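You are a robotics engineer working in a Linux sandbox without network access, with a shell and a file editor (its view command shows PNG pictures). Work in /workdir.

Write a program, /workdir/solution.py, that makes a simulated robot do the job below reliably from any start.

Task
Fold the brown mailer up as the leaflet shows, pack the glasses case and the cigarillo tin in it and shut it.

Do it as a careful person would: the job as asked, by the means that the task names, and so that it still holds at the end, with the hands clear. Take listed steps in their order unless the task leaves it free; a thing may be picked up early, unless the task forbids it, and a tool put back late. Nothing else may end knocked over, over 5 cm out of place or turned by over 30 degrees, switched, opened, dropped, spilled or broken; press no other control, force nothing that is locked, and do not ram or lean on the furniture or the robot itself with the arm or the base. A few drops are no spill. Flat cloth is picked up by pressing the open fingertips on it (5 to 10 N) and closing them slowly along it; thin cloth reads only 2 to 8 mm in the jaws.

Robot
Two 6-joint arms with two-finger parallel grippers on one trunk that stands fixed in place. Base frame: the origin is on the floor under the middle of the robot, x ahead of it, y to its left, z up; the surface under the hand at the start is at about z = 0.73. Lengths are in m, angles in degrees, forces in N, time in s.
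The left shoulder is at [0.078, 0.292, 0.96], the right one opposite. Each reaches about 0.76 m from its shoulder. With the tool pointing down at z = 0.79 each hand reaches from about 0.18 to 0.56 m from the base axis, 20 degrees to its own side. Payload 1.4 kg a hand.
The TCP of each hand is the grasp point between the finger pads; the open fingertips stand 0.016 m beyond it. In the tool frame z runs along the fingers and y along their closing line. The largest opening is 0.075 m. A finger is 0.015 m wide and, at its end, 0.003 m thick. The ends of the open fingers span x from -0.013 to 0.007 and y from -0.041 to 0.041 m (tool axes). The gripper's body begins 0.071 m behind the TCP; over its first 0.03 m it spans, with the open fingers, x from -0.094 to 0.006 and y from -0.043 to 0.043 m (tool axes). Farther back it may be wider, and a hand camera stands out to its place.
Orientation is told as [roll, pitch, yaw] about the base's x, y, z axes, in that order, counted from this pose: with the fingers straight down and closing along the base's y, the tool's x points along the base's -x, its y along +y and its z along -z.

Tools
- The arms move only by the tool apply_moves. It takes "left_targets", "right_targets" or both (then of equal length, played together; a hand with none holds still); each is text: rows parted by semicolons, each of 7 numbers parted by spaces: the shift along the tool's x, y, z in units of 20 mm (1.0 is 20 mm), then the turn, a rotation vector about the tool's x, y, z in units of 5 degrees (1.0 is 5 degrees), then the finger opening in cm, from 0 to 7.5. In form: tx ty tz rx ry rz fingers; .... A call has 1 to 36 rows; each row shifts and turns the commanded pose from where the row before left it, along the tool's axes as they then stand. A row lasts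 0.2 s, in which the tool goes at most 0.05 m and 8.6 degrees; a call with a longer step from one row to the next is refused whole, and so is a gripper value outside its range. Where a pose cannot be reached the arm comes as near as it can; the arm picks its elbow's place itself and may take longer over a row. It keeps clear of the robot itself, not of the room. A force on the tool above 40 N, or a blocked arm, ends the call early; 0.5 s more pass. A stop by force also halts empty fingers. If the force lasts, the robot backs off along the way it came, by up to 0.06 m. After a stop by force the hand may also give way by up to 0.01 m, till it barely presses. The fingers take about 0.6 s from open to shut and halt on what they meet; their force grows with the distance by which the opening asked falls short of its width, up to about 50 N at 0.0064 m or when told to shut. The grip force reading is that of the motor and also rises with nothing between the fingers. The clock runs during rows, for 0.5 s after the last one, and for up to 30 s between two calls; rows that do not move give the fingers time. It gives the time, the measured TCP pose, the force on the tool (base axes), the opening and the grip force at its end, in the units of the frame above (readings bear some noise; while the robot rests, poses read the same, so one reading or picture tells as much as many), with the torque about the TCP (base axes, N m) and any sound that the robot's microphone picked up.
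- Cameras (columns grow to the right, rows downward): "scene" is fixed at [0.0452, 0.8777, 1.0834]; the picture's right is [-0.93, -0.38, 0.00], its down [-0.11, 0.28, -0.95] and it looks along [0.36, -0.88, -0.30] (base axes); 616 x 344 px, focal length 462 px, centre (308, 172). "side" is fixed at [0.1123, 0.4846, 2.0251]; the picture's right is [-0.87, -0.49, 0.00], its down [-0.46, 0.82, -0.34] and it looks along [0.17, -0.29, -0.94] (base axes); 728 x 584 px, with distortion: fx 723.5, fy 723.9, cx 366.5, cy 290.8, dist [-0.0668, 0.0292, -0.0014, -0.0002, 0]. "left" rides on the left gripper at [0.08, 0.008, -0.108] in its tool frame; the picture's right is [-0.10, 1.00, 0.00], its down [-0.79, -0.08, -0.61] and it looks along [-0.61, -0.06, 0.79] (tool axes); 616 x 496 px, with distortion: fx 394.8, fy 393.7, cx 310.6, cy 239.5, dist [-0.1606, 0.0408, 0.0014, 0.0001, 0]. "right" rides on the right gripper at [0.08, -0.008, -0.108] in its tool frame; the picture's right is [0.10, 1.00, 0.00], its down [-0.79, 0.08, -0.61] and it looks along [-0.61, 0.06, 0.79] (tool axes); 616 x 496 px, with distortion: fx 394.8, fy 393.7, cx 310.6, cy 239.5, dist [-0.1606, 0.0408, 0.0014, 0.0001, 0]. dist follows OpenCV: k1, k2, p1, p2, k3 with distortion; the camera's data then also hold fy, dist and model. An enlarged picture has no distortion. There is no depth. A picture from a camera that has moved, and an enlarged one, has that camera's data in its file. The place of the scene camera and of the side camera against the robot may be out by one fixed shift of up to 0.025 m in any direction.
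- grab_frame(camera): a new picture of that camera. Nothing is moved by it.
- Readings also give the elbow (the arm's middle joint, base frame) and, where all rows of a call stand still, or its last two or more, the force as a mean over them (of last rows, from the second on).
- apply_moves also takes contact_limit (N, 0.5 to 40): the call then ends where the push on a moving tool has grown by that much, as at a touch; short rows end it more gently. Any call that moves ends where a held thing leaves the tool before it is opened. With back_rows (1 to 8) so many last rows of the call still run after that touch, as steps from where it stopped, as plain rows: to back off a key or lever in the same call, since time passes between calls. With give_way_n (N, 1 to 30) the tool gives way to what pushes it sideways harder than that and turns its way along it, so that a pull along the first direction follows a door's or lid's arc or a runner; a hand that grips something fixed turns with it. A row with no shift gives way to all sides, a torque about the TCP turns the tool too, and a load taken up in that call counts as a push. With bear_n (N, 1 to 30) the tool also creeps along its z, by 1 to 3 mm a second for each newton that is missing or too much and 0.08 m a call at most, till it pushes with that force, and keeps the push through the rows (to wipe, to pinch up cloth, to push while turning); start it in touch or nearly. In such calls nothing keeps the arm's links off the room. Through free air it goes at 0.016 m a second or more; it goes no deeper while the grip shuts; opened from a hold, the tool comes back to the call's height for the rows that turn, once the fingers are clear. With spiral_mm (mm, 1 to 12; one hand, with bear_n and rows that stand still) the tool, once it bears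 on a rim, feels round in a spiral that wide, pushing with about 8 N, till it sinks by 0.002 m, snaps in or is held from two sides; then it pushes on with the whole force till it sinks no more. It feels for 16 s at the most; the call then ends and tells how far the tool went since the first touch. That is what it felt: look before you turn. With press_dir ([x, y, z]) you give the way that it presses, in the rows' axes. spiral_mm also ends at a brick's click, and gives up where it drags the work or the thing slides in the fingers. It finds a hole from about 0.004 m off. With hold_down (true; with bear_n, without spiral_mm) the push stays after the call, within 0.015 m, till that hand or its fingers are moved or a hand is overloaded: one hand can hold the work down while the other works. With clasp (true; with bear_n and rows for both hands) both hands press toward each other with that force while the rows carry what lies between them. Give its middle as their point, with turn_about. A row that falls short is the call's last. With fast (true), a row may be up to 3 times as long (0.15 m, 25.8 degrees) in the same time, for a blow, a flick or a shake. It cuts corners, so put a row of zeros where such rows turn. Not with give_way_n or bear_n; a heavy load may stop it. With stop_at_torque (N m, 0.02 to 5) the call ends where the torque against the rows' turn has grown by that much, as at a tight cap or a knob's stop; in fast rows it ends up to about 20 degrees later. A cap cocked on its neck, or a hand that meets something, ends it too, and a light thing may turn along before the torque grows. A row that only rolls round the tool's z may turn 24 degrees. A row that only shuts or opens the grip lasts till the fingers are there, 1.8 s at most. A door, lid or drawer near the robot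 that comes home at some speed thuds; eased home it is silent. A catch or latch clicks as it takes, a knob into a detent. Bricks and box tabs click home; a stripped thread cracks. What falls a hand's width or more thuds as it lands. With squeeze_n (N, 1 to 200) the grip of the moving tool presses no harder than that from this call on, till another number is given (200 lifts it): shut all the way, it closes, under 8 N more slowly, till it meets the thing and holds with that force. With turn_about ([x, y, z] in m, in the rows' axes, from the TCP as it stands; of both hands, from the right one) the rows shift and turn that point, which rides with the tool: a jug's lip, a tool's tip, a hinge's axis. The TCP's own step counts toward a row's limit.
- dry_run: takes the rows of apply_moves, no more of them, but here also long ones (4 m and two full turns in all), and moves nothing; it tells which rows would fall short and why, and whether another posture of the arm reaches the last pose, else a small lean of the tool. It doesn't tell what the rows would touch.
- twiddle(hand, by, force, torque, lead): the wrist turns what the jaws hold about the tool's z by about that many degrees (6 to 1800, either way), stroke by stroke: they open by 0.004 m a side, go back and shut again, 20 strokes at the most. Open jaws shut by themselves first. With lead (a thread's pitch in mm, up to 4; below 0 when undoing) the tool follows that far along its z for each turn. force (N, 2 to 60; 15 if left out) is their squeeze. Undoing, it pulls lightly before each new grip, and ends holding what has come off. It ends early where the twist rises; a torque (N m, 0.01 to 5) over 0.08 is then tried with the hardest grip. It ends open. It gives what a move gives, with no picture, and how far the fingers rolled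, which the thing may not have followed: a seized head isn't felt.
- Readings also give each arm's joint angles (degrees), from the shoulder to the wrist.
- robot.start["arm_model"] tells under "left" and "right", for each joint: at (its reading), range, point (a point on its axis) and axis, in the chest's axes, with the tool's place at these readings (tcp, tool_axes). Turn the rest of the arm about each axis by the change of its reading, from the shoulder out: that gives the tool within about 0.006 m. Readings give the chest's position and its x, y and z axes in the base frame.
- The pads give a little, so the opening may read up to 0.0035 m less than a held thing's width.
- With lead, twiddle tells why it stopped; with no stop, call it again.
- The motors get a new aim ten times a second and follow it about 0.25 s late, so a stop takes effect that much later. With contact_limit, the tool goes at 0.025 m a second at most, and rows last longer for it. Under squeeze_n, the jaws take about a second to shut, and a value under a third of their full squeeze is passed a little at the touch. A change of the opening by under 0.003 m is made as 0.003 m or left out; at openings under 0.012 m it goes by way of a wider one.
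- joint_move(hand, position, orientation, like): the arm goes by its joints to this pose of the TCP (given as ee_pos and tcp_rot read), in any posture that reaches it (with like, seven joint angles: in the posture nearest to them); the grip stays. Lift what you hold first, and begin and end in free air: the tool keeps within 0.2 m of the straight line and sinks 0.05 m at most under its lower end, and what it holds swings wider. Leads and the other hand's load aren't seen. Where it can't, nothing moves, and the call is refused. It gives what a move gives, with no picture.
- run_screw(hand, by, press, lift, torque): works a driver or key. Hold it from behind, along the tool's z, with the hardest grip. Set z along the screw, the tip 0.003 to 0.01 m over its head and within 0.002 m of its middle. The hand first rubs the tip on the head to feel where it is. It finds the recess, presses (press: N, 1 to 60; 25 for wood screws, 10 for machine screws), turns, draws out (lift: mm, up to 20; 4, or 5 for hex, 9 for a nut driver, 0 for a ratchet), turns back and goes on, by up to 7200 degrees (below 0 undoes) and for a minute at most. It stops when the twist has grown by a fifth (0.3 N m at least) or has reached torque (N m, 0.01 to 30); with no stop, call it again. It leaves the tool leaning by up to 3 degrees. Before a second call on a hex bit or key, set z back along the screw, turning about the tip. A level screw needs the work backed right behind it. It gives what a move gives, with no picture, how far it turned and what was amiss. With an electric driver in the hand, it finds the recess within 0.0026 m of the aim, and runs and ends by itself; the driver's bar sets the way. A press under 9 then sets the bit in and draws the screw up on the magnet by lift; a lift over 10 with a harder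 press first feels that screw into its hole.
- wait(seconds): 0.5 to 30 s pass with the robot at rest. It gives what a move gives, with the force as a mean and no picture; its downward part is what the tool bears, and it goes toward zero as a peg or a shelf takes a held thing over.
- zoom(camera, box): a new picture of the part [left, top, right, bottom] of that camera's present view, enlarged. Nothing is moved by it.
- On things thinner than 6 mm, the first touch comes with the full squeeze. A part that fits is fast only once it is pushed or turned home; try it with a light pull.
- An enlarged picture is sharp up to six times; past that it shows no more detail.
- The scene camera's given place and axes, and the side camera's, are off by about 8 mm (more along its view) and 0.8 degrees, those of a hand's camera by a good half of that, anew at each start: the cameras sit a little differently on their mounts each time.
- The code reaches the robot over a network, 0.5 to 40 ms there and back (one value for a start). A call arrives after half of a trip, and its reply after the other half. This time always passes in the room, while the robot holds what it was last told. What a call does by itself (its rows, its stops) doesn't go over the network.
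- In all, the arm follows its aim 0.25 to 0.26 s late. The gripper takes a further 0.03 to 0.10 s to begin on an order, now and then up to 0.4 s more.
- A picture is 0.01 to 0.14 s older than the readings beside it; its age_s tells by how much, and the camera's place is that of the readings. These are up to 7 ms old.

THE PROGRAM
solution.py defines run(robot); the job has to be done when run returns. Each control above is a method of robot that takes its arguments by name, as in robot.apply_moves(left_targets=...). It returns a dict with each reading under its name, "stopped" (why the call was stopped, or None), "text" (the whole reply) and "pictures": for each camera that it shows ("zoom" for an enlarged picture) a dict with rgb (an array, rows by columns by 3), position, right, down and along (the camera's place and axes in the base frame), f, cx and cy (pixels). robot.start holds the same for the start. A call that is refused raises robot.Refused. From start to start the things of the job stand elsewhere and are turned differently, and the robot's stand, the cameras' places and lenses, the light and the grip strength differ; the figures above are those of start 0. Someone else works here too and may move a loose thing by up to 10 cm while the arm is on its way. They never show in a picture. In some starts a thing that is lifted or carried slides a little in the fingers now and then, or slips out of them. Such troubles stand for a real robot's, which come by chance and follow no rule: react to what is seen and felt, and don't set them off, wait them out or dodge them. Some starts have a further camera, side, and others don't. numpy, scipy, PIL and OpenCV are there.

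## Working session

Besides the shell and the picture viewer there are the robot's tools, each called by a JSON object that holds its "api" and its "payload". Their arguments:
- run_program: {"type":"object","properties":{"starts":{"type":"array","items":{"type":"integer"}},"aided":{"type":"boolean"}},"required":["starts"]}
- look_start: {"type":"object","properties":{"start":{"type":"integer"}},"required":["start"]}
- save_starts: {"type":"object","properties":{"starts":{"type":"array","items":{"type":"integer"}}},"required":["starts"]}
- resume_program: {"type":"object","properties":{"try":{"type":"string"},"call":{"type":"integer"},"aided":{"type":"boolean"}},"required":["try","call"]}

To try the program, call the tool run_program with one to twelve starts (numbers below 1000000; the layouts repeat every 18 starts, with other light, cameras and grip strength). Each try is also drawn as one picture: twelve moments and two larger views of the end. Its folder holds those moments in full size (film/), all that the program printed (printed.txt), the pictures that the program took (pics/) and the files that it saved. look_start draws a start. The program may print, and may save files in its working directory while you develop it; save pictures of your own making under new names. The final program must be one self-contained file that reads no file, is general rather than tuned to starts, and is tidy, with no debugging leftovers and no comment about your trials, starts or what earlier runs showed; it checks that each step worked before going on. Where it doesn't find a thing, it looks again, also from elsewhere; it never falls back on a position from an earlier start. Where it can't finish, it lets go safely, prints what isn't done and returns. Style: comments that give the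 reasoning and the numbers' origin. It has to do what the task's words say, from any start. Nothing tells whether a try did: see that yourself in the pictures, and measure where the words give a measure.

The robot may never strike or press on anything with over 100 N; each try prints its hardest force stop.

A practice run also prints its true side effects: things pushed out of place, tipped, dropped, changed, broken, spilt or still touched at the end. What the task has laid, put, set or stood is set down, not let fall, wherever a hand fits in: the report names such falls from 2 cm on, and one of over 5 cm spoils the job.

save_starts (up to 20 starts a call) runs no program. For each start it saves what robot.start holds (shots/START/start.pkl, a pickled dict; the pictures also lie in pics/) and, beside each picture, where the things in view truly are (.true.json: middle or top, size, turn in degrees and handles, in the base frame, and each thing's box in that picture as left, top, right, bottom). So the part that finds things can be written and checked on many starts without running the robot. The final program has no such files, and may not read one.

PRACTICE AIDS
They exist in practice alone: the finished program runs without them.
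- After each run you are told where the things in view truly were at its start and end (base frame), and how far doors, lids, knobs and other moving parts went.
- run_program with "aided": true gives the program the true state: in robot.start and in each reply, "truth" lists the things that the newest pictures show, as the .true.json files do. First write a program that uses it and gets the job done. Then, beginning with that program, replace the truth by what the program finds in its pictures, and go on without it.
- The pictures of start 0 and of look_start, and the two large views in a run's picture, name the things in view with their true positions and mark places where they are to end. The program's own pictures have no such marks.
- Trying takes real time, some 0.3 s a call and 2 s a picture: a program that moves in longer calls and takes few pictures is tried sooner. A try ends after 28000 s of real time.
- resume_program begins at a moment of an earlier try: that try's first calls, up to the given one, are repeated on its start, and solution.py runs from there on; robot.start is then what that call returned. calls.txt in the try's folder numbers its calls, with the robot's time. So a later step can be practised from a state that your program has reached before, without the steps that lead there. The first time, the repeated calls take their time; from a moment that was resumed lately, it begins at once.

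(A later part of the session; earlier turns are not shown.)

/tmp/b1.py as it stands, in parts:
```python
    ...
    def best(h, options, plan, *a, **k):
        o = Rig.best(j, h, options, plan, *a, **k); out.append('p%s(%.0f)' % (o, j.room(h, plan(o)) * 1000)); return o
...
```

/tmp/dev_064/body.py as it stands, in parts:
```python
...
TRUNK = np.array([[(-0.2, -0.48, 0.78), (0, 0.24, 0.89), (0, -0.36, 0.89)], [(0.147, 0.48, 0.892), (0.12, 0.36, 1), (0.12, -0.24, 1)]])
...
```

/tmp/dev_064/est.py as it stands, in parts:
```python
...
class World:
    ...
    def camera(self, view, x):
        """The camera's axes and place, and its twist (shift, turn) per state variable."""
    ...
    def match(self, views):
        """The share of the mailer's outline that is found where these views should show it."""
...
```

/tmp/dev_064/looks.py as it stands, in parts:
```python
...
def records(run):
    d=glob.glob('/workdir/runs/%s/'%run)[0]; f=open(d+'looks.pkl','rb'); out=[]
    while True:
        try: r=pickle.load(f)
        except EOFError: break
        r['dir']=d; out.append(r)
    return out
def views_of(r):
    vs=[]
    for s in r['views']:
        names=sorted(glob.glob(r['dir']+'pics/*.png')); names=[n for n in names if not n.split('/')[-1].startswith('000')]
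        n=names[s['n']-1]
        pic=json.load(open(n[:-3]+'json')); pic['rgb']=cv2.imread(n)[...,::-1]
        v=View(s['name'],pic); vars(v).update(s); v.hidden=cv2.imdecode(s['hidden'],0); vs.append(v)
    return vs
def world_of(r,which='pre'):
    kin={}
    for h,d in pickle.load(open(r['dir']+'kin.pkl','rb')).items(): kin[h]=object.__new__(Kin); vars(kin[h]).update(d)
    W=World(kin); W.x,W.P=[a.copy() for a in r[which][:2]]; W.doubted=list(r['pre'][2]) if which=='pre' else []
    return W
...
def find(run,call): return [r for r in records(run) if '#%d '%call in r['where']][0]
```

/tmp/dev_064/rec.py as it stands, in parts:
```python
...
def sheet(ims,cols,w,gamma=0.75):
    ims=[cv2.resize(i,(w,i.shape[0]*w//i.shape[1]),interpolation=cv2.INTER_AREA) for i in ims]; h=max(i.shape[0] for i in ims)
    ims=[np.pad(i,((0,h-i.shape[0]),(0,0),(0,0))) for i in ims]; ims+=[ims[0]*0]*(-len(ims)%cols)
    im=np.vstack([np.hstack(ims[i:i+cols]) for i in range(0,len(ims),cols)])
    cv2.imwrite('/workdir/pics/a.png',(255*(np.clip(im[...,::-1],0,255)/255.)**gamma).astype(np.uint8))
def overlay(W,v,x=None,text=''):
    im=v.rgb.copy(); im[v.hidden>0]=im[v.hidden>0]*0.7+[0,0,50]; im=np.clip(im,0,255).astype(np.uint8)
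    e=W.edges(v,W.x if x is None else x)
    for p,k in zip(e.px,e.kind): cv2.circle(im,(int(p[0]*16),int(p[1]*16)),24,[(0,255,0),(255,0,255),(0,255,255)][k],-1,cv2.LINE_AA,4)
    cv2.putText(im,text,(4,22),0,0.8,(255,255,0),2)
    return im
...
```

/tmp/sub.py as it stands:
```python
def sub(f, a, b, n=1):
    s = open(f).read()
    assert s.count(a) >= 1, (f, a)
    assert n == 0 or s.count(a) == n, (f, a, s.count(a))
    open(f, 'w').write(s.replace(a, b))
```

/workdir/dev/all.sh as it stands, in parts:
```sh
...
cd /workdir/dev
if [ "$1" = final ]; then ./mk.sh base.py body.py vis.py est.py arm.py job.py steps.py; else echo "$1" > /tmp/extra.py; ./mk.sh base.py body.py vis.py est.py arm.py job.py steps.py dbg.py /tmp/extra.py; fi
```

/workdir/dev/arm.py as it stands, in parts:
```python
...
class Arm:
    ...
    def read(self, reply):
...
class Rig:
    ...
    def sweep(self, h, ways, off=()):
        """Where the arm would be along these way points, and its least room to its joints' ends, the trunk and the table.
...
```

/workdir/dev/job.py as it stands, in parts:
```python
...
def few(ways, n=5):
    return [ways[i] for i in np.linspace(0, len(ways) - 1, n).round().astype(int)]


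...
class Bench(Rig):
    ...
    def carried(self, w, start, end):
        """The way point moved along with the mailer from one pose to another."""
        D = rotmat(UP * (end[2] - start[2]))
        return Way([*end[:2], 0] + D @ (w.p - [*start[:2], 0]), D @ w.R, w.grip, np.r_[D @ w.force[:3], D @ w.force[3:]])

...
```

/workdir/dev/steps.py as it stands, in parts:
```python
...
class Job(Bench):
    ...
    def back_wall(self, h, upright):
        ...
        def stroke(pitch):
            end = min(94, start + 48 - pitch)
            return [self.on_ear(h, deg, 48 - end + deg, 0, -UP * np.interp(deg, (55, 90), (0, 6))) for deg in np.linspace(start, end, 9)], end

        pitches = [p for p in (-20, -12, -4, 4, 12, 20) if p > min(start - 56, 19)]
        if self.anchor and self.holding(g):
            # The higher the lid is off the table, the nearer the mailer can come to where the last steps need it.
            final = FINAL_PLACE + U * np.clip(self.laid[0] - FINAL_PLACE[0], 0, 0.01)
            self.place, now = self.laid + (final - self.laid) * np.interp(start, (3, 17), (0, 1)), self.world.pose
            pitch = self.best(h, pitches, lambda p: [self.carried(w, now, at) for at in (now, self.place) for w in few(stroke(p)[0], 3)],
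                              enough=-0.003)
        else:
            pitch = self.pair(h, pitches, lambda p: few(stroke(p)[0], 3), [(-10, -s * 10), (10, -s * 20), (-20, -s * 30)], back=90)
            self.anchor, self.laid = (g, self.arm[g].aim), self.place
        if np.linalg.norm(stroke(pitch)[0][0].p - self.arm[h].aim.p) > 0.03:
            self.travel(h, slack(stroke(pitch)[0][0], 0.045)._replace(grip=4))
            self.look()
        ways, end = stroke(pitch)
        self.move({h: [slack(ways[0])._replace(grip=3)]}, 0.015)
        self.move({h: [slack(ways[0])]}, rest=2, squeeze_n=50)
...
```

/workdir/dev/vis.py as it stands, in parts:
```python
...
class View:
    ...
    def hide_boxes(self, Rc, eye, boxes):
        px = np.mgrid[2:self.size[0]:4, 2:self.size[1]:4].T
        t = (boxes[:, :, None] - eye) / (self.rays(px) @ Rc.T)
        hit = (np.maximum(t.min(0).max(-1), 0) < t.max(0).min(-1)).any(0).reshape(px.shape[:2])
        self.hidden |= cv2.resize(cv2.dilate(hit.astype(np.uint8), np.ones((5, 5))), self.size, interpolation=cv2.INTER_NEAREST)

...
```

```bash
cd /workdir; sed -n 40,262p dev/arm.py
```

```text
    return Way(a.p + (b.p - a.p) * t, a.R @ rotmat(rotvec(a.R.T @ b.R) * t), b.grip, a.force + (b.force - a.force) * t)


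def row_count(a, b, step, deg):
    angle = np.degrees(np.linalg.norm(rotvec(a.R.T @ b.R)))
    return int(np.ceil(max(np.linalg.norm(b.p - a.p) / step, angle / deg, np.linalg.norm(b.force - a.force) / 3, 0.5)))


def fill(first, ways, step, deg):
    """Way points at most step metres, deg degrees and 3 N apart."""
    out = []
    for a, b in zip([first] + ways, ways):
        n = row_count(a, b, step, deg)
        out += [between(a, b, (i + 1) / n) for i in range(n)]
    return out


class Arm:
    """Keeps apart where the hand should truly be (aim), what the robot was told (cmd), and what it reads."""

    def __init__(self, name, start, world):
        self.name, self.world, self.kin = name, world, world.kin[name]
        self.load = None  # the name of the thing that it carries
        self.sync(start)

    def sync(self, reply):
        """At the start and after a stop, the command is the pose that is read."""
        h = self.name
        grip = 0.0 if reply[h + '_grasp_force'] > 8 else float(np.clip(reply[h + '_opening'] * 100, 0, 7.5))
        self.cmd, self.play = Way(np.array(reply[h + '_ee_pos']), from_rpy(reply[h + '_tcp_rot']), grip), np.zeros(6)
        self.read(reply)
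        self.q_aim = self.q_true()
        self.aim = Way(*self.true(), grip)

    def read(self, reply):
        h = self.name
        self.p_read, self.R_read = np.array(reply[h + '_ee_pos']), from_rpy(reply[h + '_tcp_rot'])
        q = np.radians(np.delete(reply[h + '_joint angles'], 2))
        fine = self.kin.ik(self.p_read, self.R_read, q, 3)[0]  # the pose has more digits, but tells little of a stretched elbow
        self.q = fine if np.abs(fine - q).max() < 0.02 else q
        self.lag = self.q - self.kin.ik(self.cmd.p, self.cmd.R, self.q, 8)[0]
        self.opening, self.felt = reply[h + '_opening'], np.linalg.norm(reply[h + '_ft_force'])

    def q_true(self):
        return self.q + bend(self.kin, self.q, self.lag) + self.world.offset(self.name, self.q)

    def fk(self, q):
        p, R = self.kin.fk(q)[:2]
        return p + self.world.shift(self.name), R

    def ik(self, way, q=None):
        return self.kin.ik(way.p - self.world.shift(self.name), way.R, self.kin.guess(way.p) if q is None else q)

    def true(self):
        return self.fk(self.q_true())

    def short(self):
        """From where the hand should be to where it is."""
        return self.true()[0] - self.aim.p

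    def balls(self, q, grip):
        return balls(self.kin, q, grip) + [*self.world.shift(self.name), 0]

    def bodies(self, q, way):
        """The arm's balls where it truly is, and where the robot takes it to be commanded."""
        return self.balls(q, way.grip), balls(self.kin, self.order(q, way.force), way.grip)

    def body(self):
        return Sweep(1, *self.bodies(self.q_aim, self.aim))

    def order(self, q, force, play=0):
        """The joint angles to command so that the arm truly stands at q and gives this force."""
        lead = play + self.kin.jac(q)[2].T @ force / STIFF
        return q - self.world.offset(self.name, q - self.world.offset(self.name, q)) + lead + bend(self.kin, q, lead)

    def target(self):
        q = self.order(self.q_aim, self.aim.force, self.play)
        return Way(*self.kin.fk(np.clip(q, self.kin.lim[:, 0] + 0.01, self.kin.lim[:, 1] - 0.01))[:2], self.aim.grip)

    def solve(self, ways):
        """Pairs each way point with its joint angles."""
        q, solved = self.q_aim, []
        for way in ways:
            q, err = self.ik(way, q)
            if err > 0.001:  # from a stretched elbow the search may go astray
                q, err = min((q, err), self.ik(way), key=lambda k: k[1])
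            if err > 0.004:
                raise Halt('the %s arm cannot reach %s' % (self.name, np.round(way.p, 3)))
            solved.append((way, q))
        return solved

    def command(self, way, q):
        """Takes this way point as the aim and gives the pose to command. Each joint is led by its friction band."""
        band = dead_band(self.kin, q)
        self.play = np.clip(self.play + 4 * (q - self.q_aim), -band, band)
        self.aim, self.q_aim = way, q
        return self.target()

    def row(self, way):
        a, self.cmd = self.cmd, way
        return ' '.join('%.5f' % x for x in [*(a.R.T @ (way.p - a.p) / 0.02), *(np.degrees(rotvec(a.R.T @ way.R)) / 5), way.grip])


class Rig:
    """Both arms and the cameras: moves, room checks, detours and pictures."""

    def __init__(self, robot):
        self.robot, self.heard = robot, ''
        start = robot.start
        self.world = World({h: Kin(start['arm_model'][h], np.array(start['chest position'])) for h in HANDS})
        self.arm = {h: Arm(h, start, self.world) for h in HANDS}
        self.scene = View('scene', start['pictures']['scene'])

    def to_base(self, at):
        Rb, c = self.world.frame()
        return c + Rb @ at / 1000

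    def to_box(self, p):
        Rb, c = self.world.frame()
        return (p - c) @ Rb * 1000

    def nudged(self, w, by):
        """The way point shifted by so many mm along the box's axes, with no force."""
        return w._replace(p=w.p + self.world.frame()[0] @ by / 1000, force=FREE)

    def way(self, at, R, grip, force=(0, 0, 0), pad=0, tip=None):
        """The way point that puts the fingertips' lowest corner at a place of the box frame, pushing there with this force.

        pad = 1 or -1 names one finger's pad instead of the middle; tip names any other point of the tool."""
        Rb = self.world.frame()[0]
        if tip is None:
            tip = TIP + [np.clip(-0.04 * R[2, 0], -0.005, 0.004), pad * grip / 200, 0]
        return Way(self.to_base(at) - Rb @ R @ tip, Rb @ R, grip, np.r_[Rb @ force, Rb @ np.cross(R @ tip, force)])

    def send(self, cmds, **options):
        todo = [{h: c[min(i, len(c) - 1)] for h, c in cmds.items()} for i in range(max(map(len, cmds.values())))]
        jolts = 0
        while todo:
            rows, at = [], {h: self.arm[h].cmd for h in HANDS}
            for then in todo:
                n = max(row_count(at[h], then[h], 0.049, 8.5) for h in then)
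                rows += [{h: between(at[h], then[h], (k + 1) / n) for h in then} for k in range(n)]
                at = then
            idle = {h: self.arm[h].cmd for h in HANDS if h not in rows[0]}
            targets = {h + '_targets': ';'.join(self.arm[h].row(r[h]) for r in rows[:36]) for h in rows[0]}
            reply = self.robot.apply_moves(**targets, **options)
            self.heard += reply['text']
            for arm in self.arm.values():
                arm.read(reply)
            todo = rows[36:]
            why = reply['stopped'] or ''.join(line for line in reply['text'].split('\n') if 'out of reach' in line)
            # Card that snaps round in the jaws passes for a lost load, or jolts the holding hand: the move just goes on.
            jolted = 'left the tool' in why or any('(%s hand): the force' % h in why for h in idle)
            if jolted and jolts < 3 and not any(arm.load for arm in self.arm.values()):
                for arm in self.arm.values():  # the stop has reset both commands
                    arm.cmd = Way(arm.p_read, arm.R_read, arm.cmd.grip)
                row = re.search(r'row (\d+)', why)
                todo = [{**idle, **r} for r in rows[(int(row.group(1)) if row else len(rows[:36])) - 1:]]
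                jolts += 1
            elif why:
                self.resync(reply)
                raise Halt(why)

    def resync(self, reply):
        """After a stop or a row that fell short, the robot's command is not known. A move to the pose that is read sets it."""
        for h, arm in self.arm.items():
            told = arm.cmd
            arm.sync(reply)
            try:
                self.robot.joint_move(hand=h, position=reply[h + '_ee_pos'], orientation=reply[h + '_tcp_rot'],
                                      like=reply[h + '_joint angles'])
            except self.robot.Refused:
                arm.cmd = arm.cmd if reply['stopped'] else told

    def move(self, ways, step=0.025, deg=7, rest=0, **options):
        """Takes each hand along its way points, step metres or deg degrees a row, and stays for rest rows."""
        solved = {}
        for h, path in ways.items():
            arm = self.arm[h]
            path = [arm.aim] + fill(arm.aim, path, step, deg)
            if len(ways) == 1 and row_count(*path[-2:], 0.013, 5) > 1:  # stopped abruptly, the arm would overshoot
                path[-1:-1] = [between(*path[-2:], t) for t in (0.6, 0.9)]
            solved[h] = arm.solve(path[1:] + path[-1:] * rest)
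        self.send({h: [self.arm[h].command(*k) for k in path] for h, path in solved.items()}, **options)

    def settle(self, h, tolerance=0.0015, **options):
        """Nudges the joints that friction has left short of their aim, and leaves the others' commands as they are."""
        arm = self.arm[h]
        for _ in range(4):
            p, R = arm.true()
            if np.linalg.norm(p - arm.aim.p) < tolerance and np.linalg.norm(rotvec(R.T @ arm.aim.R)) < 0.03:
                return
            short, band = arm.q_aim - arm.q_true(), dead_band(arm.kin, arm.q_aim)
            matters = (np.linalg.norm(arm.kin.jac(arm.q_aim)[2][:3] * short, axis=0) > tolerance * 0.4) | (np.abs(short) > 0.015)
            push = np.sign(short) * np.maximum(-arm.lag * np.sign(short), 0.8 * band)
            arm.play = np.where(matters, np.clip(push, -2 * band, 2 * band), -arm.lag - short / (1 + GIVE))
            self.send({h: [arm.target()]}, **options)

    def sweep(self, h, ways, off=()):
        """Where the arm would be along these way points, and its least room to its joints' ends, the trunk and the table.

        off names panels that the arm and its load must keep off."""
        arm = self.arm[h]
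        kin, q, spare, bodies = arm.kin, None, 1.0, []
        for w in ways:
            q, err = arm.ik(w, q)
            if err > 0.001:
                return Sweep(-1 - err, None, None)
            bodies.append(arm.bodies(q, w))
            for x, b, margin in zip((q, arm.order(q, w.force)), bodies[-1], (0.008, SHY)):
                # A stretched elbow is too stiff to push gently, and a hard push straightens it. A degree of room counts as 2 mm.
                bent = 20 + 0.65 * np.linalg.norm(w.force[:3])
                ends = np.degrees([x - kin.lim[:, 0], kin.lim[:, 1] - x]) - [[0, 0, bent, 2, 2, 1], [0, 0, 6, 2, 2, 1]]
                spare = min(spare, ends.min() * 0.002, off_trunk(b, margin))
            b = bodies[-1][0]
            spare = min(spare, (b[2 * len(FINGER):, 2] - b[2 * len(FINGER):, 3]).min() - TABLE + 0.005)
            if arm.load:
                b = np.vstack([b, *[[*(w.p + w.R @ TIP + UP * 0.007 + unit(w.R[:, 0] * [1, 1, 0]) * d), 0.025] for d in (-0.05, 0, 0.05)]])
            if off:  # a hand at work may use up the 8 mm by which the balls bulge; one that travels strays by 12 mm
                spare = min(spare, self.world.off_card(b, off) + (-0.012 if off is NAMES else 0.008))
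        return Sweep(spare, *[np.vstack(b) for b in zip(*bodies)])

    def room(self, h, ways, **checks):
```

```bash
cd /workdir/dev; cat > /tmp/e5.py <<'E'
exec(open('/tmp/sub.py').read())
sub('steps.py', """            pitch = self.best(h, pitches, lambda p: [self.carried(w, now, at) for at in (now, self.place) for w in few(stroke(p)[0], 3)],
                              enough=-0.003)
""", """            there = [p for p in pitches if self.sweep(h, [self.carried(w, now, self.place) for w in few(stroke(p)[0], 3)]).spare > -0.002]
            pitch = self.best(h, there or pitches, lambda p: few(stroke(p)[0], 3), enough=0.003)
""")
E
python3 /tmp/e5.py; python3 /tmp/b1.py
```

```text
064_start70 [421. 177.  -2.] -> 18 @[421. 177.  -2.] | p-4(27) -> 25 @[388. 170.   0.] | p-12(19) -> 30 @[388. 170.   0.] | p-12(21) -> 89 @[388. 170.   0.] |
064_start71 [381. 178.  -3.] -> 21 @[381. 178.  -3.] | p-12(30) -> 28 @[381. 178.  -3.] | p-20(10) -> 89 @[381. 178.  -3.] |
064_start72 [365. 197.  -3.] -> 21 @[365. 197.  -3.] | p-12(19) -> 28 @[378. 170.   0.] | p-12(19) -> 89 @[378. 170.   0.] |
064_start75 [383. 169.  -2.] -> 18 @[383. 169.  -2.] | p-12(18) -> 27 @[383. 169.  -2.] | p-12(21) -> 31 @[383. 169.  -2.] | p-20(7) -> 89 @[383. 169.  -2.] |
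064_start77 [380. 180.  -1.] -> 18 @[380. 180.  -1.] | p-12(12) -> 27 @[380. 180.  -1.] | p-12(15) -> 31 @[380. 180.  -1.] | p-12(16) -> 89 @[380. 180.  -1.] |
064_start78 [372. 175.  -2.] -> 21 @[372. 175.  -2.] | p-20(10) -> 89 @[372. 175.  -2.] |
064_start79 [385. 179.  -2.] -> 21 @[385. 179.  -2.] | p-12(24) -> 28 @[385. 179.  -2.] | p-12(26) -> 89 @[385. 179.  -2.] |
064_start81 [381. 241.  -1.] -> 21 @[381. 241.  -1.] | p-12(28) -> 28 @[380. 170.   0.] | p-20(17) -> 89 @[380. 170.   0.] |
064_start83 [332. 200.   3.] -> 10 @[332. 200.   3.] | p12(6) -> 16 @[353. 185.   2.] | p-20(3) -> 29 @[375. 172.   0.] | p-20(11) -> 89 @[375. 172.   0.] |
064_start85 [381. 169.  -2.] -> 18 @[381. 169.  -2.] | p-12(18) -> 27 @[381. 169.  -2.] | p-12(21) -> 31 @[381. 169.  -2.] | p-20(7) -> 89 @[381. 169.  -2.] |
064_start87 [385. 239.   3.] -> 21 @[385. 239.   3.] | p-12(21) -> 28 @[380. 170.   0.] | p-12(24) -> 89 @[380. 170.   0.] |
066_start100 [363. 188.   3.] -> 21 @[363. 188.   3.] | p-12(25) -> 28 @[378. 170.   0.] | p-12(24) -> 89 @[378. 170.   0.] |
066_start101 [331. 191.  -2.] -> 10 @[331. 191.  -2.] | p-4(3) -> 22 @[353. 180.  -1.] | p-20(3) -> 89 @[378. 170.   0.] |
066_start102 [384. 181.  -2.] -> 21 @[384. 181.  -2.] | p-12(24) -> 28 @[384. 181.  -2.] | p-12(26) -> 89 @[384. 181.  -2.] |
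066_start104 [389. 179.  -2.] -> 21 @[389. 179.  -2.] | p-12(23) -> 28 @[389. 179.  -2.] | p-12(25) -> 89 @[389. 179.  -2.] |
066_start107 [378. 177.  -2.] -> 21 @[378. 177.  -2.] | p-12(30) -> 28 @[378. 177.  -2.] | p-20(11) -> 89 @[378. 177.  -2.] |
066_start109 [350. 257.   7.] -> 18 @[350. 257.   7.] | p-12(9) -> 27 @[378. 170.   0.] | p-20(16) -> 89 @[378. 170.   0.] |
066_start90 [361. 186.  -3.] -> 21 @[361. 186.  -3.] | p-12(19) -> 28 @[378. 170.   0.] | p-12(19) -> 89 @[378. 170.   0.] |
066_start91 [351. 257.   8.] -> 18 @[351. 257.   8.] | p-12(9) -> 27 @[378. 170.   0.] | p-20(16) -> 89 @[378. 170.   0.] |
066_start92 [358. 178.   3.] -> 24 @[358. 178.   3.] | p-20(9) -> 89 @[378. 170.   0.] |
066_start94 [377. 174.  -2.] -> 21 @[377. 174.  -2.] | p-12(28) -> 28 @[377. 174.  -2.] | p-20(14) -> 89 @[377. 174.  -2.] |
066_start98 [414. 134. -16.] -> 15 @[414. 134. -16.] | p4(36) -> 21 @[391. 165.  -2.] | p-12(9) -> 28 @[391. 165.  -2.] | p-12(12) -> 89 @[391. 165.  -2.] |
066_start99 [383. 247.  -3.] -> 21 @[383. 247.  -3.] | p-12(30) -> 28 @[380. 170.   0.] | p-20(17) -> 89 @[380. 170.   0.] |
```

```bash
cd /workdir/dev; cat looks.py; sed -n 1,75p vis.py; sed -n 300,348p arm.py
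```

```text
# offline replay of recorded looks
exec(open('/workdir/dev/rec.py').read())
import json
def records(run):
    d=glob.glob('/workdir/runs/%s/'%run)[0]; f=open(d+'looks.pkl','rb'); out=[]
    while True:
        try: r=pickle.load(f)
        except EOFError: break
        r['dir']=d; out.append(r)
    return out
def views_of(r):
    vs=[]
    for s in r['views']:
        names=sorted(glob.glob(r['dir']+'pics/*.png')); names=[n for n in names if not n.split('/')[-1].startswith('000')]
        n=names[s['n']-1]
        pic=json.load(open(n[:-3]+'json')); pic['rgb']=cv2.imread(n)[...,::-1]
        v=View(s['name'],pic); vars(v).update(s); v.hidden=cv2.imdecode(s['hidden'],0); vs.append(v)
    return vs
def world_of(r,which='pre'):
    kin={}
    for h,d in pickle.load(open(r['dir']+'kin.pkl','rb')).items(): kin[h]=object.__new__(Kin); vars(kin[h]).update(d)
    W=World(kin); W.x,W.P=[a.copy() for a in r[which][:2]]; W.doubted=list(r['pre'][2]) if which=='pre' else []
    return W
def true_x(W,r):
    x=W.x.copy(); x[W.at['box']]=r['box']
    for n,a in r['folds'].items():
        if n in HINGES: x[W.hinge(n)]=np.radians(a)
    return x
def find(run,call): return [r for r in records(run) if '#%d '%call in r['where']][0]


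# ---------------------------------------------------------------- the mailer

HALF = 0.0015  # half the card's thickness
Panel = namedtuple('Panel', 'parent at axis outline')


def blank():
    """The flat blank's panels, measured on pictures of it (mm): parent, a point on the crease, its axis, the outline."""
    def whole(half):
        return half + [(u, -v) for u, v in half[::-1]]

    parts = {'base': (None, (0, 0), (0, 0), whole([(-59, 98), (59, 98)])),
             'front': ('base', (-59, 0), (0, 1), whole([(-116, 0.1), (-118.5, 7), (-127, 11), (-127, 95), (-59, 95)])),
             'back': ('base', (59, 0), (0, -1), whole([(127, 95), (59, 95)])),
             'lid': ('back', (127, 0), (0, -1), whole([(241.5, 87.5), (127, 87.5)])),
             'flap': ('lid', (241.5, 0), (0, -1),
                      whole([(302.5, 60), (300.5, 69.5), (296, 76), (289, 80.5), (281, 82), (241.5, 82)]))}
    ear = [(62.3, 95), (62.3, 145.3), (66, 149.3), (108.7, 149.3), (122.7, 124.5), (124.5, 95)]
    wing = [(129.8, 87.5), (131.2, 97), (135, 106), (141, 115), (151.4, 126), (164.8, 136.7), (178, 145.3),
            (213.5, 145.3), (234.6, 87.5)]
    outer = [(59, 98.2), (60.5, 104), (60.5, 166.3), (-60.5, 166.3), (-60.5, 104), (-59, 98.2)]
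    for n, s in (('L', 1), ('R', -1)):
        for name, parent, v, pts in (('fear', 'front', 95, [(-u, v) for u, v in ear]), ('bear', 'back', 95, ear),
                                     ('outer', 'base', 98.2, outer),
                                     ('top', 'outer' + n, 166.3, [(56.2, 166.3), (56, 173), (-56, 173), (-56.2, 166.3)]),
                                     ('inner', 'top' + n, 173, [(56, 173), (53, 238.3), (-53, 238.3), (-56, 173)]),
                                     ('wing', 'lid', 87.5, wing)):
            parts[name + n] = (parent, (0, s * v), (s, 0), [(a, s * b) for a, b in pts])
    panels = {}
    for name, (parent, at, axis, pts) in parts.items():
        pts = np.array(pts) / 1000
        anticlockwise = cv2.contourArea(pts.astype(np.float32), oriented=True) > 0
        panels[name] = Panel(parent, np.r_[at, 0] / 1000, np.r_[axis, 0.0], pts if anticlockwise else pts[::-1])
    return panels


PANELS = blank()  # 'fear' and 'bear' are the front and back ears
NAMES = list(PANELS)
HINGES = NAMES[1:]


def hangs_on(name, hinge):
    return name is not None and (name == hinge or hangs_on(PANELS[name].parent, hinge))


def hull_sides(outline):
    """The panel's convex hull as 12 half planes (a, b, c), inside where a u + b v <= c."""
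    hull = cv2.convexHull(outline.astype(np.float32))[:, 0]
    normals = np.array([unit([d[1], -d[0]]) for d in np.roll(hull, -1, 0) - hull])
    return np.resize(np.column_stack([normals, np.sum(normals * hull, 1)]), (12, 3))


def edge_points():
    """Points every 4 mm round all panels and the four slots: place, direction, panel, and whether the card is cut there."""
    slots = [np.array(list(product(sorted([su * 0.0185, su * 0.0435]), sorted([sv * 0.089, sv * 0.094]))))[[0, 1, 3, 2]]
             for su, sv in product((1, -1), (1, -1))]
    rows = []
    for i, loop in list(enumerate(p.outline for p in PANELS.values())) + [(0, s) for s in slots]:
        for a, b in zip(loop, np.roll(loop, -1, 0)):
            n, t = int(np.linalg.norm(b - a) / 0.004), unit(b - a)
            for p in a + np.outer(np.arange(n) + 0.5, b - a) / max(n, 1):
                beyond = np.r_[p + 0.0008 * np.array([t[1], -t[0]]), -1]
                rows.append((*p, 0, *t, 0, i, np.all(np.delete((SIDES @ beyond).max(1), i) > 0)))
    rows = np.array(rows)
    return rows[:, :3], rows[:, 3:6], rows[:, 6].astype(int), rows[:, 7] > 0


CARRIES = np.array([[hangs_on(n, h) for n in NAMES] for h in HINGES])
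EARS = np.array(['ear' in name for name in NAMES])
BOUNDS = [np.array([[*f(p.outline, 0), z] for p in PANELS.values()]) for f, z in ((np.min, -HALF), (np.max, HALF))]
SIDES = np.array([hull_sides(p.outline) for p in PANELS.values()])
EDGE_AT, EDGE_ALONG, EDGE_PANEL, EDGE_CUT = edge_points()

        for (a, lack_a, need_a), (b, lack_b, need_b) in sorted(product(exits(start), exits(to)), key=length):
            if min(lack_a, lack_b) > best:
                score = min(lack_a, lack_b, spare(a, b) - max(0.003, min(need_a, need_b)))
                if score > best:
                    best, route = score, [start, a, a] + self.swing(h, a, b) + [b, b, to]  # pauses, or the arm would cut the corners
                if score >= 0:
                    break
        if route is None:
            raise Halt('there is no free way for the %s arm' % h)
        route = route[:-2] if np.allclose(route[-2].p, to.p) else route
        # Under a low squeeze limit the jaws close at only 1 cm a second, so an empty hand gets the full one back.
        self.move({h: route}, 0.04, 8, squeeze_n=25 if self.arm[h].load else 50)
        if np.linalg.norm(self.arm[h].short()) > 0.03:
            self.resync(self.robot.wait(seconds=0.5))
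            raise Halt('the %s arm has not arrived' % h)

    def view(self, name):
        return self.masked(View(name, self.robot.grab_frame(camera=name)['pictures'][name]))

    def close_up(self):
        """The scene camera's view, enlarged on the mailer."""
        Rs, ts = self.world.panels()
        corners = np.vstack([p.outline @ R[:, :2].T + t for R, t, p in zip(Rs, ts, PANELS.values())])
        px, size = self.scene.pix((corners - self.scene.p) @ self.scene.R), self.scene.size
        half = size * min(0.5, ((np.ptp(px, axis=0) / 2 + 30) / size).max())
        middle = np.clip((px.min(0) + px.max(0)) / 2, half, size - half)
        box = np.r_[middle - half, middle + half].astype(int).tolist()
        return self.masked(View('scene', self.robot.zoom(camera='scene', box=box)['pictures']['zoom']))

    def masked(self, view):
        """Ties a hand's view to its arm, and leaves out what the robot itself hides."""
        if view.name in HANDS:
            arm = self.arm[view.name]
            view.R, view.p = arm.R_read.T @ view.R, arm.R_read.T @ (view.p - arm.p_read)
            view.q, view.bend = arm.q, bend(arm.kin, arm.q, arm.lag)
            g = arm.opening / 2
            finger = np.array([(0.006, g, 0.016), (0.006, g + 0.003, 0.016), (0.006, g + 0.024, -0.06), (0.006, g, -0.06),
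                               (-0.094, g, -0.06), (-0.094, g + 0.024, -0.06)])
            palm = np.array(list(product((0.006, -0.094), (-0.065, 0.065), (-0.069, -0.09))))
            for shape in (finger, finger * [1, -1, 1], palm):
                view.hide_shape((shape - view.p - self.world.x[self.world.at[view.name + ' cam'][:3]]) @ view.R)
        Rc, eye, _ = self.world.camera(view, self.world.x)
        if eye[0] < TRUNK[1, 0, 0]:  # from farther ahead, the trunk is never in the way
            view.hide_boxes(Rc, eye, TRUNK)
        for h, arm in self.arm.items():
            if h != view.name:
                b = arm.balls(arm.q_true(), arm.opening * 100)
                view.hide_balls((b[:, :3] - eye) @ Rc, b[:, 3])
        return view
```

```bash
cd /workdir/dev; grep -n "class View" -A62 vis.py est.py | cut -d- -f3- | cut -c1-170; grep -n "TRUNK" *.py | head; cat > /tmp/l4.py <<'E'
exec(open('/workdir/dev/looks.py').read())
ims=[]
for run,call in (('066_start98',443),('066_start98',475),('066_start90',233),('066_start91',295),('066_start92',None),('066_start94',None)):
    r=find(run,call) if call else records(run)[20]; V_=views_of(r); W=world_of(r,'post')
    v=V_[-1]; Rc,eye,_=W.camera(v,W.x); print(run, v.name, eye.round(3), v.size, round(W.match([v]),2), end=' ')
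    if eye[0]<TRUNK[1,0,0]: v.hide_boxes(Rc,eye,TRUNK)
    print(round(W.match([v]),2), round(W.match(V_),2))
    ims+=[overlay(W,v)]
sheet(ims,3,520)
E
python3 /tmp/l4.py
```

```text
vis.py:103:class View:
    """A picture with its lens. R and p are the camera's axes and place: in the tool frame for a hand's camera."""

    def __init__(self, name, pic):
        self.name = name
        u, _, vt = np.linalg.svd(np.array([pic['right'], pic['down'], pic['along']], float).T)
        self.R, self.p = u @ vt, np.array(pic['position'], float)
        self.f = np.array([pic['f'], pic.get('fy', pic['f'])], float)
        self.c = np.array([pic['cx'], pic['cy']]) - 0.5
        self.dist = np.array(pic.get('dist', np.zeros(5)), float)
        self.size = np.array(pic['rgb'].shape[1::-1])
        self.rgb = cv2.GaussianBlur(pic['rgb'].astype(np.float32), (0, 0), 0.7)
        red, _, blue = cv2.split(self.rgb)
        # The brown card is about 0.25 warmer than the grey table, in light and in shade; the 25 damps dark grain.
        self.warm = (red - blue) / (red + blue + 25)
        self.light = np.log(self.rgb.mean(2) + 12)
        self.hidden = np.zeros(self.warm.shape, np.uint8)
        self.q = self.bend = None

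    def pix(self, C):
        """Pixels of points in the camera's frame."""
        x, y = np.moveaxis(C[..., :2] / np.maximum(C[..., 2:], 1e-3), -1, 0)
        r2 = np.minimum(x * x + y * y, 1.6)
        k1, k2, p1, p2, k3 = self.dist
        g = 1 + r2 * (k1 + r2 * (k2 + r2 * k3))
        d = [x * g + 2 * p1 * x * y + p2 * (r2 + 2 * x * x), y * g + p1 * (r2 + 2 * y * y) + 2 * p2 * x * y]
        return np.clip(np.stack(d, -1) * self.f + self.c, -5000, 5000)

    def rays(self, px):
        """Directions, in the camera's frame, of these pixels."""
        K = np.array([[self.f[0], 0, self.c[0]], [0, self.f[1], self.c[1]], [0, 0, 1]])
        px = np.asarray(px, float).reshape(-1, 1, 2)
        xy = cv2.undistortPointsIter(px, K, self.dist, None, None, (3, 20, 1e-6))[:, 0]
        return np.column_stack([xy, np.ones(len(xy))])

    def sees(self, px):
        inside = (px > 5).all(-1) & (px < self.size - 6).all(-1)
        col, row = np.moveaxis(np.clip(px, 0, self.size - 1).astype(int), -1, 0)
        return inside & (self.hidden[row, col] == 0)

    def hide_shape(self, C):
        """Leaves out the convex shape with these corners, and a rim of 7 pixels."""
        hull = cv2.convexHull(self.pix(C).astype(np.int32))
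        cv2.fillConvexPoly(self.hidden, hull, 1)
        cv2.polylines(self.hidden, [hull], True, 1, 14)

    def hide_balls(self, C, radii):
        for c, r in zip(C, radii):
            if c[2] > r and np.abs(c[:2]).max() < 1.2 * c[2] + r:
                size = self.f[0] * (r + 0.006) * np.linalg.norm(c) / c[2] ** 2
                cv2.circle(self.hidden, self.pix(c).astype(int).tolist(), int(size), 1, -1)

    def hide_boxes(self, Rc, eye, boxes):
        px = np.mgrid[2:self.size[0]:4, 2:self.size[1]:4].T
        t = (boxes[:, :, None] - eye) / (self.rays(px) @ Rc.T)
        hit = (np.maximum(t.min(0).max(-1), 0) < t.max(0).min(-1)).any(0).reshape(px.shape[:2])
        self.hidden |= cv2.resize(cv2.dilate(hit.astype(np.uint8), np.ones((5, 5))), self.size, interpolation=cv2.INTER_NEAREST)

    def card(self):
        """+1 where the colour is the card's, -1 where it is not, 0 where the robot is in the way."""
        smooth = cv2.blur(self.warm, (5, 5))
        seen = smooth[(self.hidden == 0) & (self.light > np.median(self.light) - 0.5)]
        table = np.percentile(seen, 20) if len(seen) else 0  # takes the camera's colour cast out
arm.py:342:        if eye[0] < TRUNK[1, 0, 0]:  # from farther ahead, the trunk is never in the way
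arm.py:343:            view.hide_boxes(Rc, eye, TRUNK)
body.py:17:TRUNK = np.array([[(-0.2, -0.48, 0.78), (0, 0.24, 0.89), (0, -0.36, 0.89)], [(0.147, 0.48, 0.892), (0.12, 0.36, 1), (0.12, -0.24, 1)]])
body.py:50:    return off_box(hand[:, None, :3], (hand[:, 3] + margin)[:, None], *TRUNK)
off.py:14:        d = np.linalg.norm(np.maximum(np.maximum(TRUNK[0][0] - bo[:, :3], bo[:, :3] - TRUNK[1][0]), 0), axis=-1) - bo[:, 3]
066_start98 scene [-0.5  0.8  1.3] [616 344] 0.24 0.59 0.78
066_start98 scene [-0.5  0.8  1.3] [616 344] 0.32 0.71 0.86
066_start90 scene [0.1 0.9 1.2] [616 344] 0.96 0.96 0.91
066_start91 scene [0.  0.9 1.2] [616 344] 0.95 0.95 0.84
066_start92 scene [0.  0.7 1. ] [616 344] 0.91 0.9 0.9
066_start94 scene [0.4 0.8 1.2] [616 344] 0.9 0.9 0.91
```

View /workdir/pics/a.png

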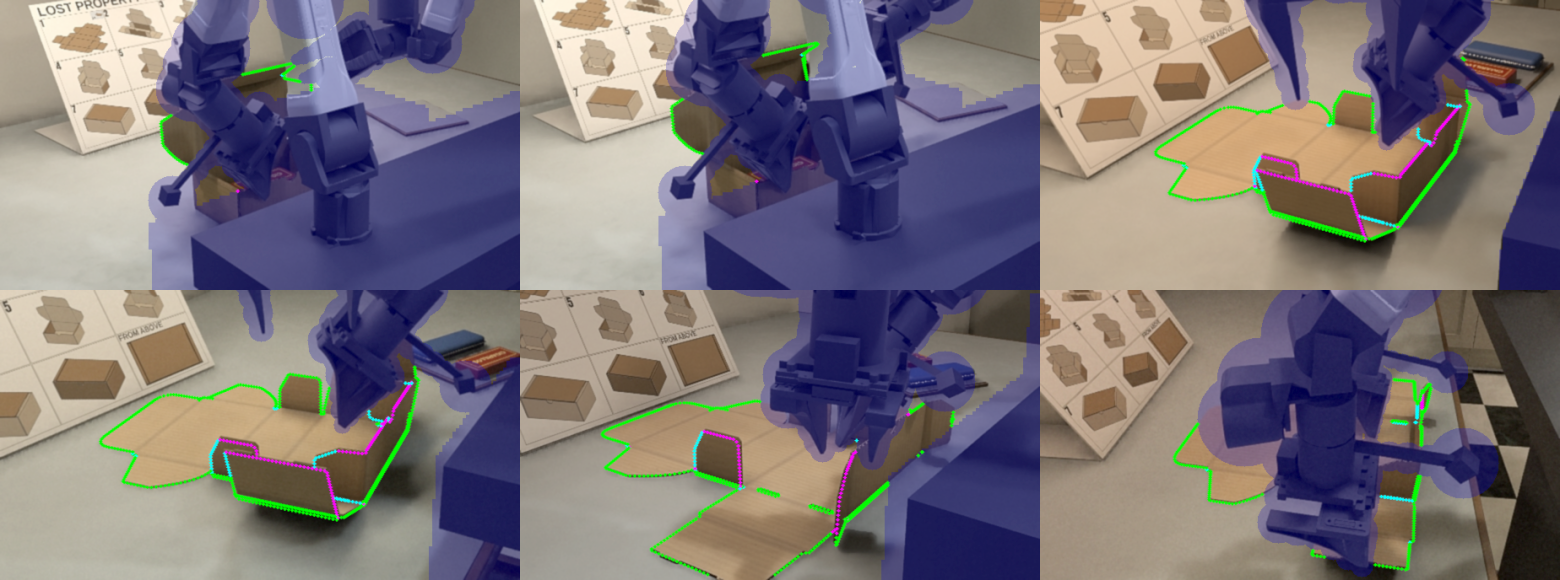

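```bash
cd /workdir/dev; cat body.py; sed -n 1,98p base.py
```

```text
# ---------------------------------------------------------------- the robot's body and its softness

TIP = np.array([0, 0, 0.016])           # between the fingertips (tool axes)
HEEL = np.array([0.006, 0, -0.071])     # the edge of the gripper's body on the camera's side
APEX = np.array([0.006, 0.039, 0.0135])  # the corner of an open fingertip that the hand's camera sees

# Balls (x, y, z, radius) that fill one finger and the gripper with its camera, and the boxes of the trunk's
# beam and its two shoulders; sized from the task's figures and from pictures of the robot.
FINGER = np.array([(0, 1.5, 12, 5), (-1, 3, -2, 7), (-14, 3, -2, 7), (-2, 5, -18, 8), (-16, 5, -18, 8), (-30, 4, -18, 7),
                   (-4, 8, -36, 11), (-24, 8, -36, 10), (-46, 5, -36, 9)]
                  + [(x, 12, -58, 14) for x in (-6, -25, -44, -63, -83)]) / 1000
PALM = np.array([(x, y, -77, 14) for x in (-8, -44, -80) for y in (-32, 0, 32)]
                + [(-44, 0, z, 31) for z in (-100, -125, -150, -175)]
                + [(-86, 0, -97, 18), (88, 0, -118, 26)] + [(x, 0, -116, 9) for x in (0, 18, 36, 54)]) / 1000
TRUNK = np.array([[(-0.2, -0.48, 0.78), (0, 0.24, 0.89), (0, -0.36, 0.89)], [(0.147, 0.48, 0.892), (0.12, 0.36, 1), (0.12, -0.24, 1)]])
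# How near to the trunk the robot lets these balls and the wrist's four be commanded, as dry runs tell, plus 8 mm for friction.
SHY = np.r_[[0.021] * 2 * len(FINGER), [0.014] * (len(PALM) - 5), [0.009] * 9] + 0.008

STIFF = np.array([80, 80, 80, 10, 10, 10])  # N m per radian that a joint lags, from force readings against lag
# The share of a joint's lag by which its link gives way unread, within the friction band and beyond it.
GIVE, FLEX = np.array([0.3, 0.1, 0.08, 0.17, 0.2, 0.2]), 0.05


def balls(kin, q, grip):
    """The hand (opened by grip cm), the wrist and the arm as balls in the base frame."""
    p, R, pts, axs = kin.fk(q)
    finger = FINGER + [0, grip / 200, 0, 0]
    hand = np.vstack([finger, finger * [1, -1, 1, 1], PALM])
    arch = np.cross(unit(pts[3] - pts[2]), axs[2]) * 0.03
    motor = axs[4] * np.sign(axs[4] @ (pts[4] - pts[3]))
    limb = [(*(pts[4] + motor * 0.012), 0.035), (*(pts[4] + motor * 0.034), 0.036),
            (*((pts[3] + pts[4]) / 2 + motor * 0.035), 0.032), (*pts[3], 0.046), (*pts[2], 0.045)]
    limb += [(*(pts[3] + (pts[2] - pts[3] + arch) * t), 0.033) for t in (0.17, 0.33, 0.5, 0.67, 0.83)]
    limb += [(*(pts[2] + (pts[1] - pts[2]) * t), 0.036) for t in (0.2, 0.4)]
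    return np.vstack([np.column_stack([hand[:, :3] @ R.T + p, hand[:, 3]]), limb])


def apart(a, b):
    return (cdist(a[:, :3], b[:, :3]) - a[:, 3:] - b[:, 3]).min()


def off_box(centres, radii, low, high):
    return (np.linalg.norm(np.maximum(np.maximum(low - centres, centres - high), 0), axis=-1) - radii).min()


def off_trunk(b, margin):
    hand = b[:len(SHY)]
    return off_box(hand[:, None, :3], (hand[:, 3] + margin)[:, None], *TRUNK)


def gravity_torque(kin, q):
    """Rough masses will do: this only scales the sag and the shoulder's friction."""
    p, R, pts, axs = kin.fk(q)
    tau = np.zeros(6)
    for kg, at, n in ((1.0, p + R @ [-0.044, 0, -0.13], 6), (0.6, pts[3], 3),
                      (0.6, (pts[2] + pts[3]) / 2, 3), (1.0, (pts[1] + pts[2]) / 2, 2)):
        d = at - pts[:n]
        tau[:n] += 9.8 * kg * (d[:, 0] * axs[:n, 1] - d[:, 1] * axs[:n, 0])
    return tau


def dead_band(kin, q):
    """How far short of its command friction leaves each joint, as the readings show it."""
    return np.radians([0.4, 0.15 + 0.13 * abs(gravity_torque(kin, q)[1]), 0.75, 0.7, 0.65, 0.6])


def bend(kin, q, lag):
    band = 1.3 * dead_band(kin, q)
    return FLEX * lag + (GIVE - FLEX) * np.clip(lag, -band, band)
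"""Folds a roll-end mailer as its leaflet shows, packs the glasses case and the cigarillo tin, and shuts it.

Card springs back, so every crease is first folded well past its angle, one hand folding while the other holds.
The arms are soft and their readings are some degrees off, so one filter (World) estimates the mailer's place,
its 16 creases and the arms' errors from the mailer's edges in the pictures, and each push is commanded as a
pose plus the lead that the joints need to give its force.

Units: m in the base frame; mm in the box frame (origin in the middle of the mailer's floor, on the table;
u toward the lid, v to the left, z up); degrees for creases (0 flat, 90 shut) and for the hands' attitudes.
"""
import re
from collections import namedtuple
from contextlib import contextmanager
from itertools import product

import cv2
import numpy as np
from scipy.optimize import least_squares
from scipy.spatial import ConvexHull
from scipy.spatial.distance import cdist
from scipy.spatial.transform import Rotation

U, V, UP = np.eye(3)
TABLE = 0.73
HANDS = ('left', 'right')
SIDE = {'left': 1, 'right': -1}
OTHER = {'left': 'right', 'right': 'left'}
R0 = np.diag([-1.0, 1.0, -1.0])  # the tool's axes at roll = pitch = yaw = 0


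class Halt(Exception):
    """A step cannot go on as planned."""


def unit(v):
    return np.asarray(v, float) / np.linalg.norm(v)


def rotmat(v):
    return cv2.Rodrigues(np.asarray(v, float))[0]


def rotvec(R):
    return cv2.Rodrigues(np.ascontiguousarray(R))[0].ravel()


def turn(axis, deg):
    return rotmat(unit(axis) * np.radians(deg))


def from_rpy(rpy):
    return Rotation.from_euler('xyz', rpy, degrees=True).as_matrix() @ R0


class Kin:
    """One arm's kinematics, from robot.start['arm_model'] without its third joint, which never moves."""

    def __init__(self, model, chest):
        k = [0, 1, 3, 4, 5, 6]
        self.at = np.radians(np.array(model['at'])[k])
        self.lim = np.radians(np.array(model['range'])[k])
        self.pt = np.array(model['point'])[k] + chest
        self.ax = np.array([unit(model['axis'][i]) for i in k])
        self.p0 = np.array(model['tcp']) + chest
        u, _, vt = np.linalg.svd(np.array(model['tool_axes']).T)
        self.R0 = u @ vt

    def fk(self, q):
        """The tool's place and axes, and a point on and the direction of each joint's axis."""
        R, t, pts, axs = np.eye(3), np.zeros(3), [], []
        for i in range(6):
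            pts.append(R @ self.pt[i] + t)
            axs.append(R @ self.ax[i])
            Ri = rotmat(self.ax[i] * (q[i] - self.at[i]))
            R, t = R @ Ri, t + R @ (self.pt[i] - Ri @ self.pt[i])
        return R @ self.p0 + t, R @ self.R0, np.array(pts), np.array(axs)

    def jac(self, q):
        p, R, pts, axs = self.fk(q)
        return p, R, np.vstack([np.cross(axs, p - pts).T, axs.T])

    def guess(self, p):
        """Elbow up, the arm turned toward p."""
        d = p - self.pt[0]
        return np.array([np.arctan2(d[1], d[0]) * self.ax[0, 2], 0.9, 1.5, 0.7, 1.57, 0])

    def ik(self, p, R, q, rounds=40):
        """Joint angles near q for this pose, and what is left of the error (a radian counts as 0.2 m)."""
        weight = np.array([1, 1, 1, 0.2, 0.2, 0.2])
        for _ in range(rounds):
            pc, Rc, J = self.jac(q)
            e = np.r_[p - pc, rotvec(R @ Rc.T)] * weight
            if np.linalg.norm(e) < 3e-5:
                break
            J = J * weight[:, None]
            dq = np.linalg.solve(J.T @ J + 1e-5 * np.eye(6), J.T @ e)
            q = np.clip(q + dq * min(1, 0.4 / np.abs(dq).max()), *self.lim.T)
        return q, np.linalg.norm(e)
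```

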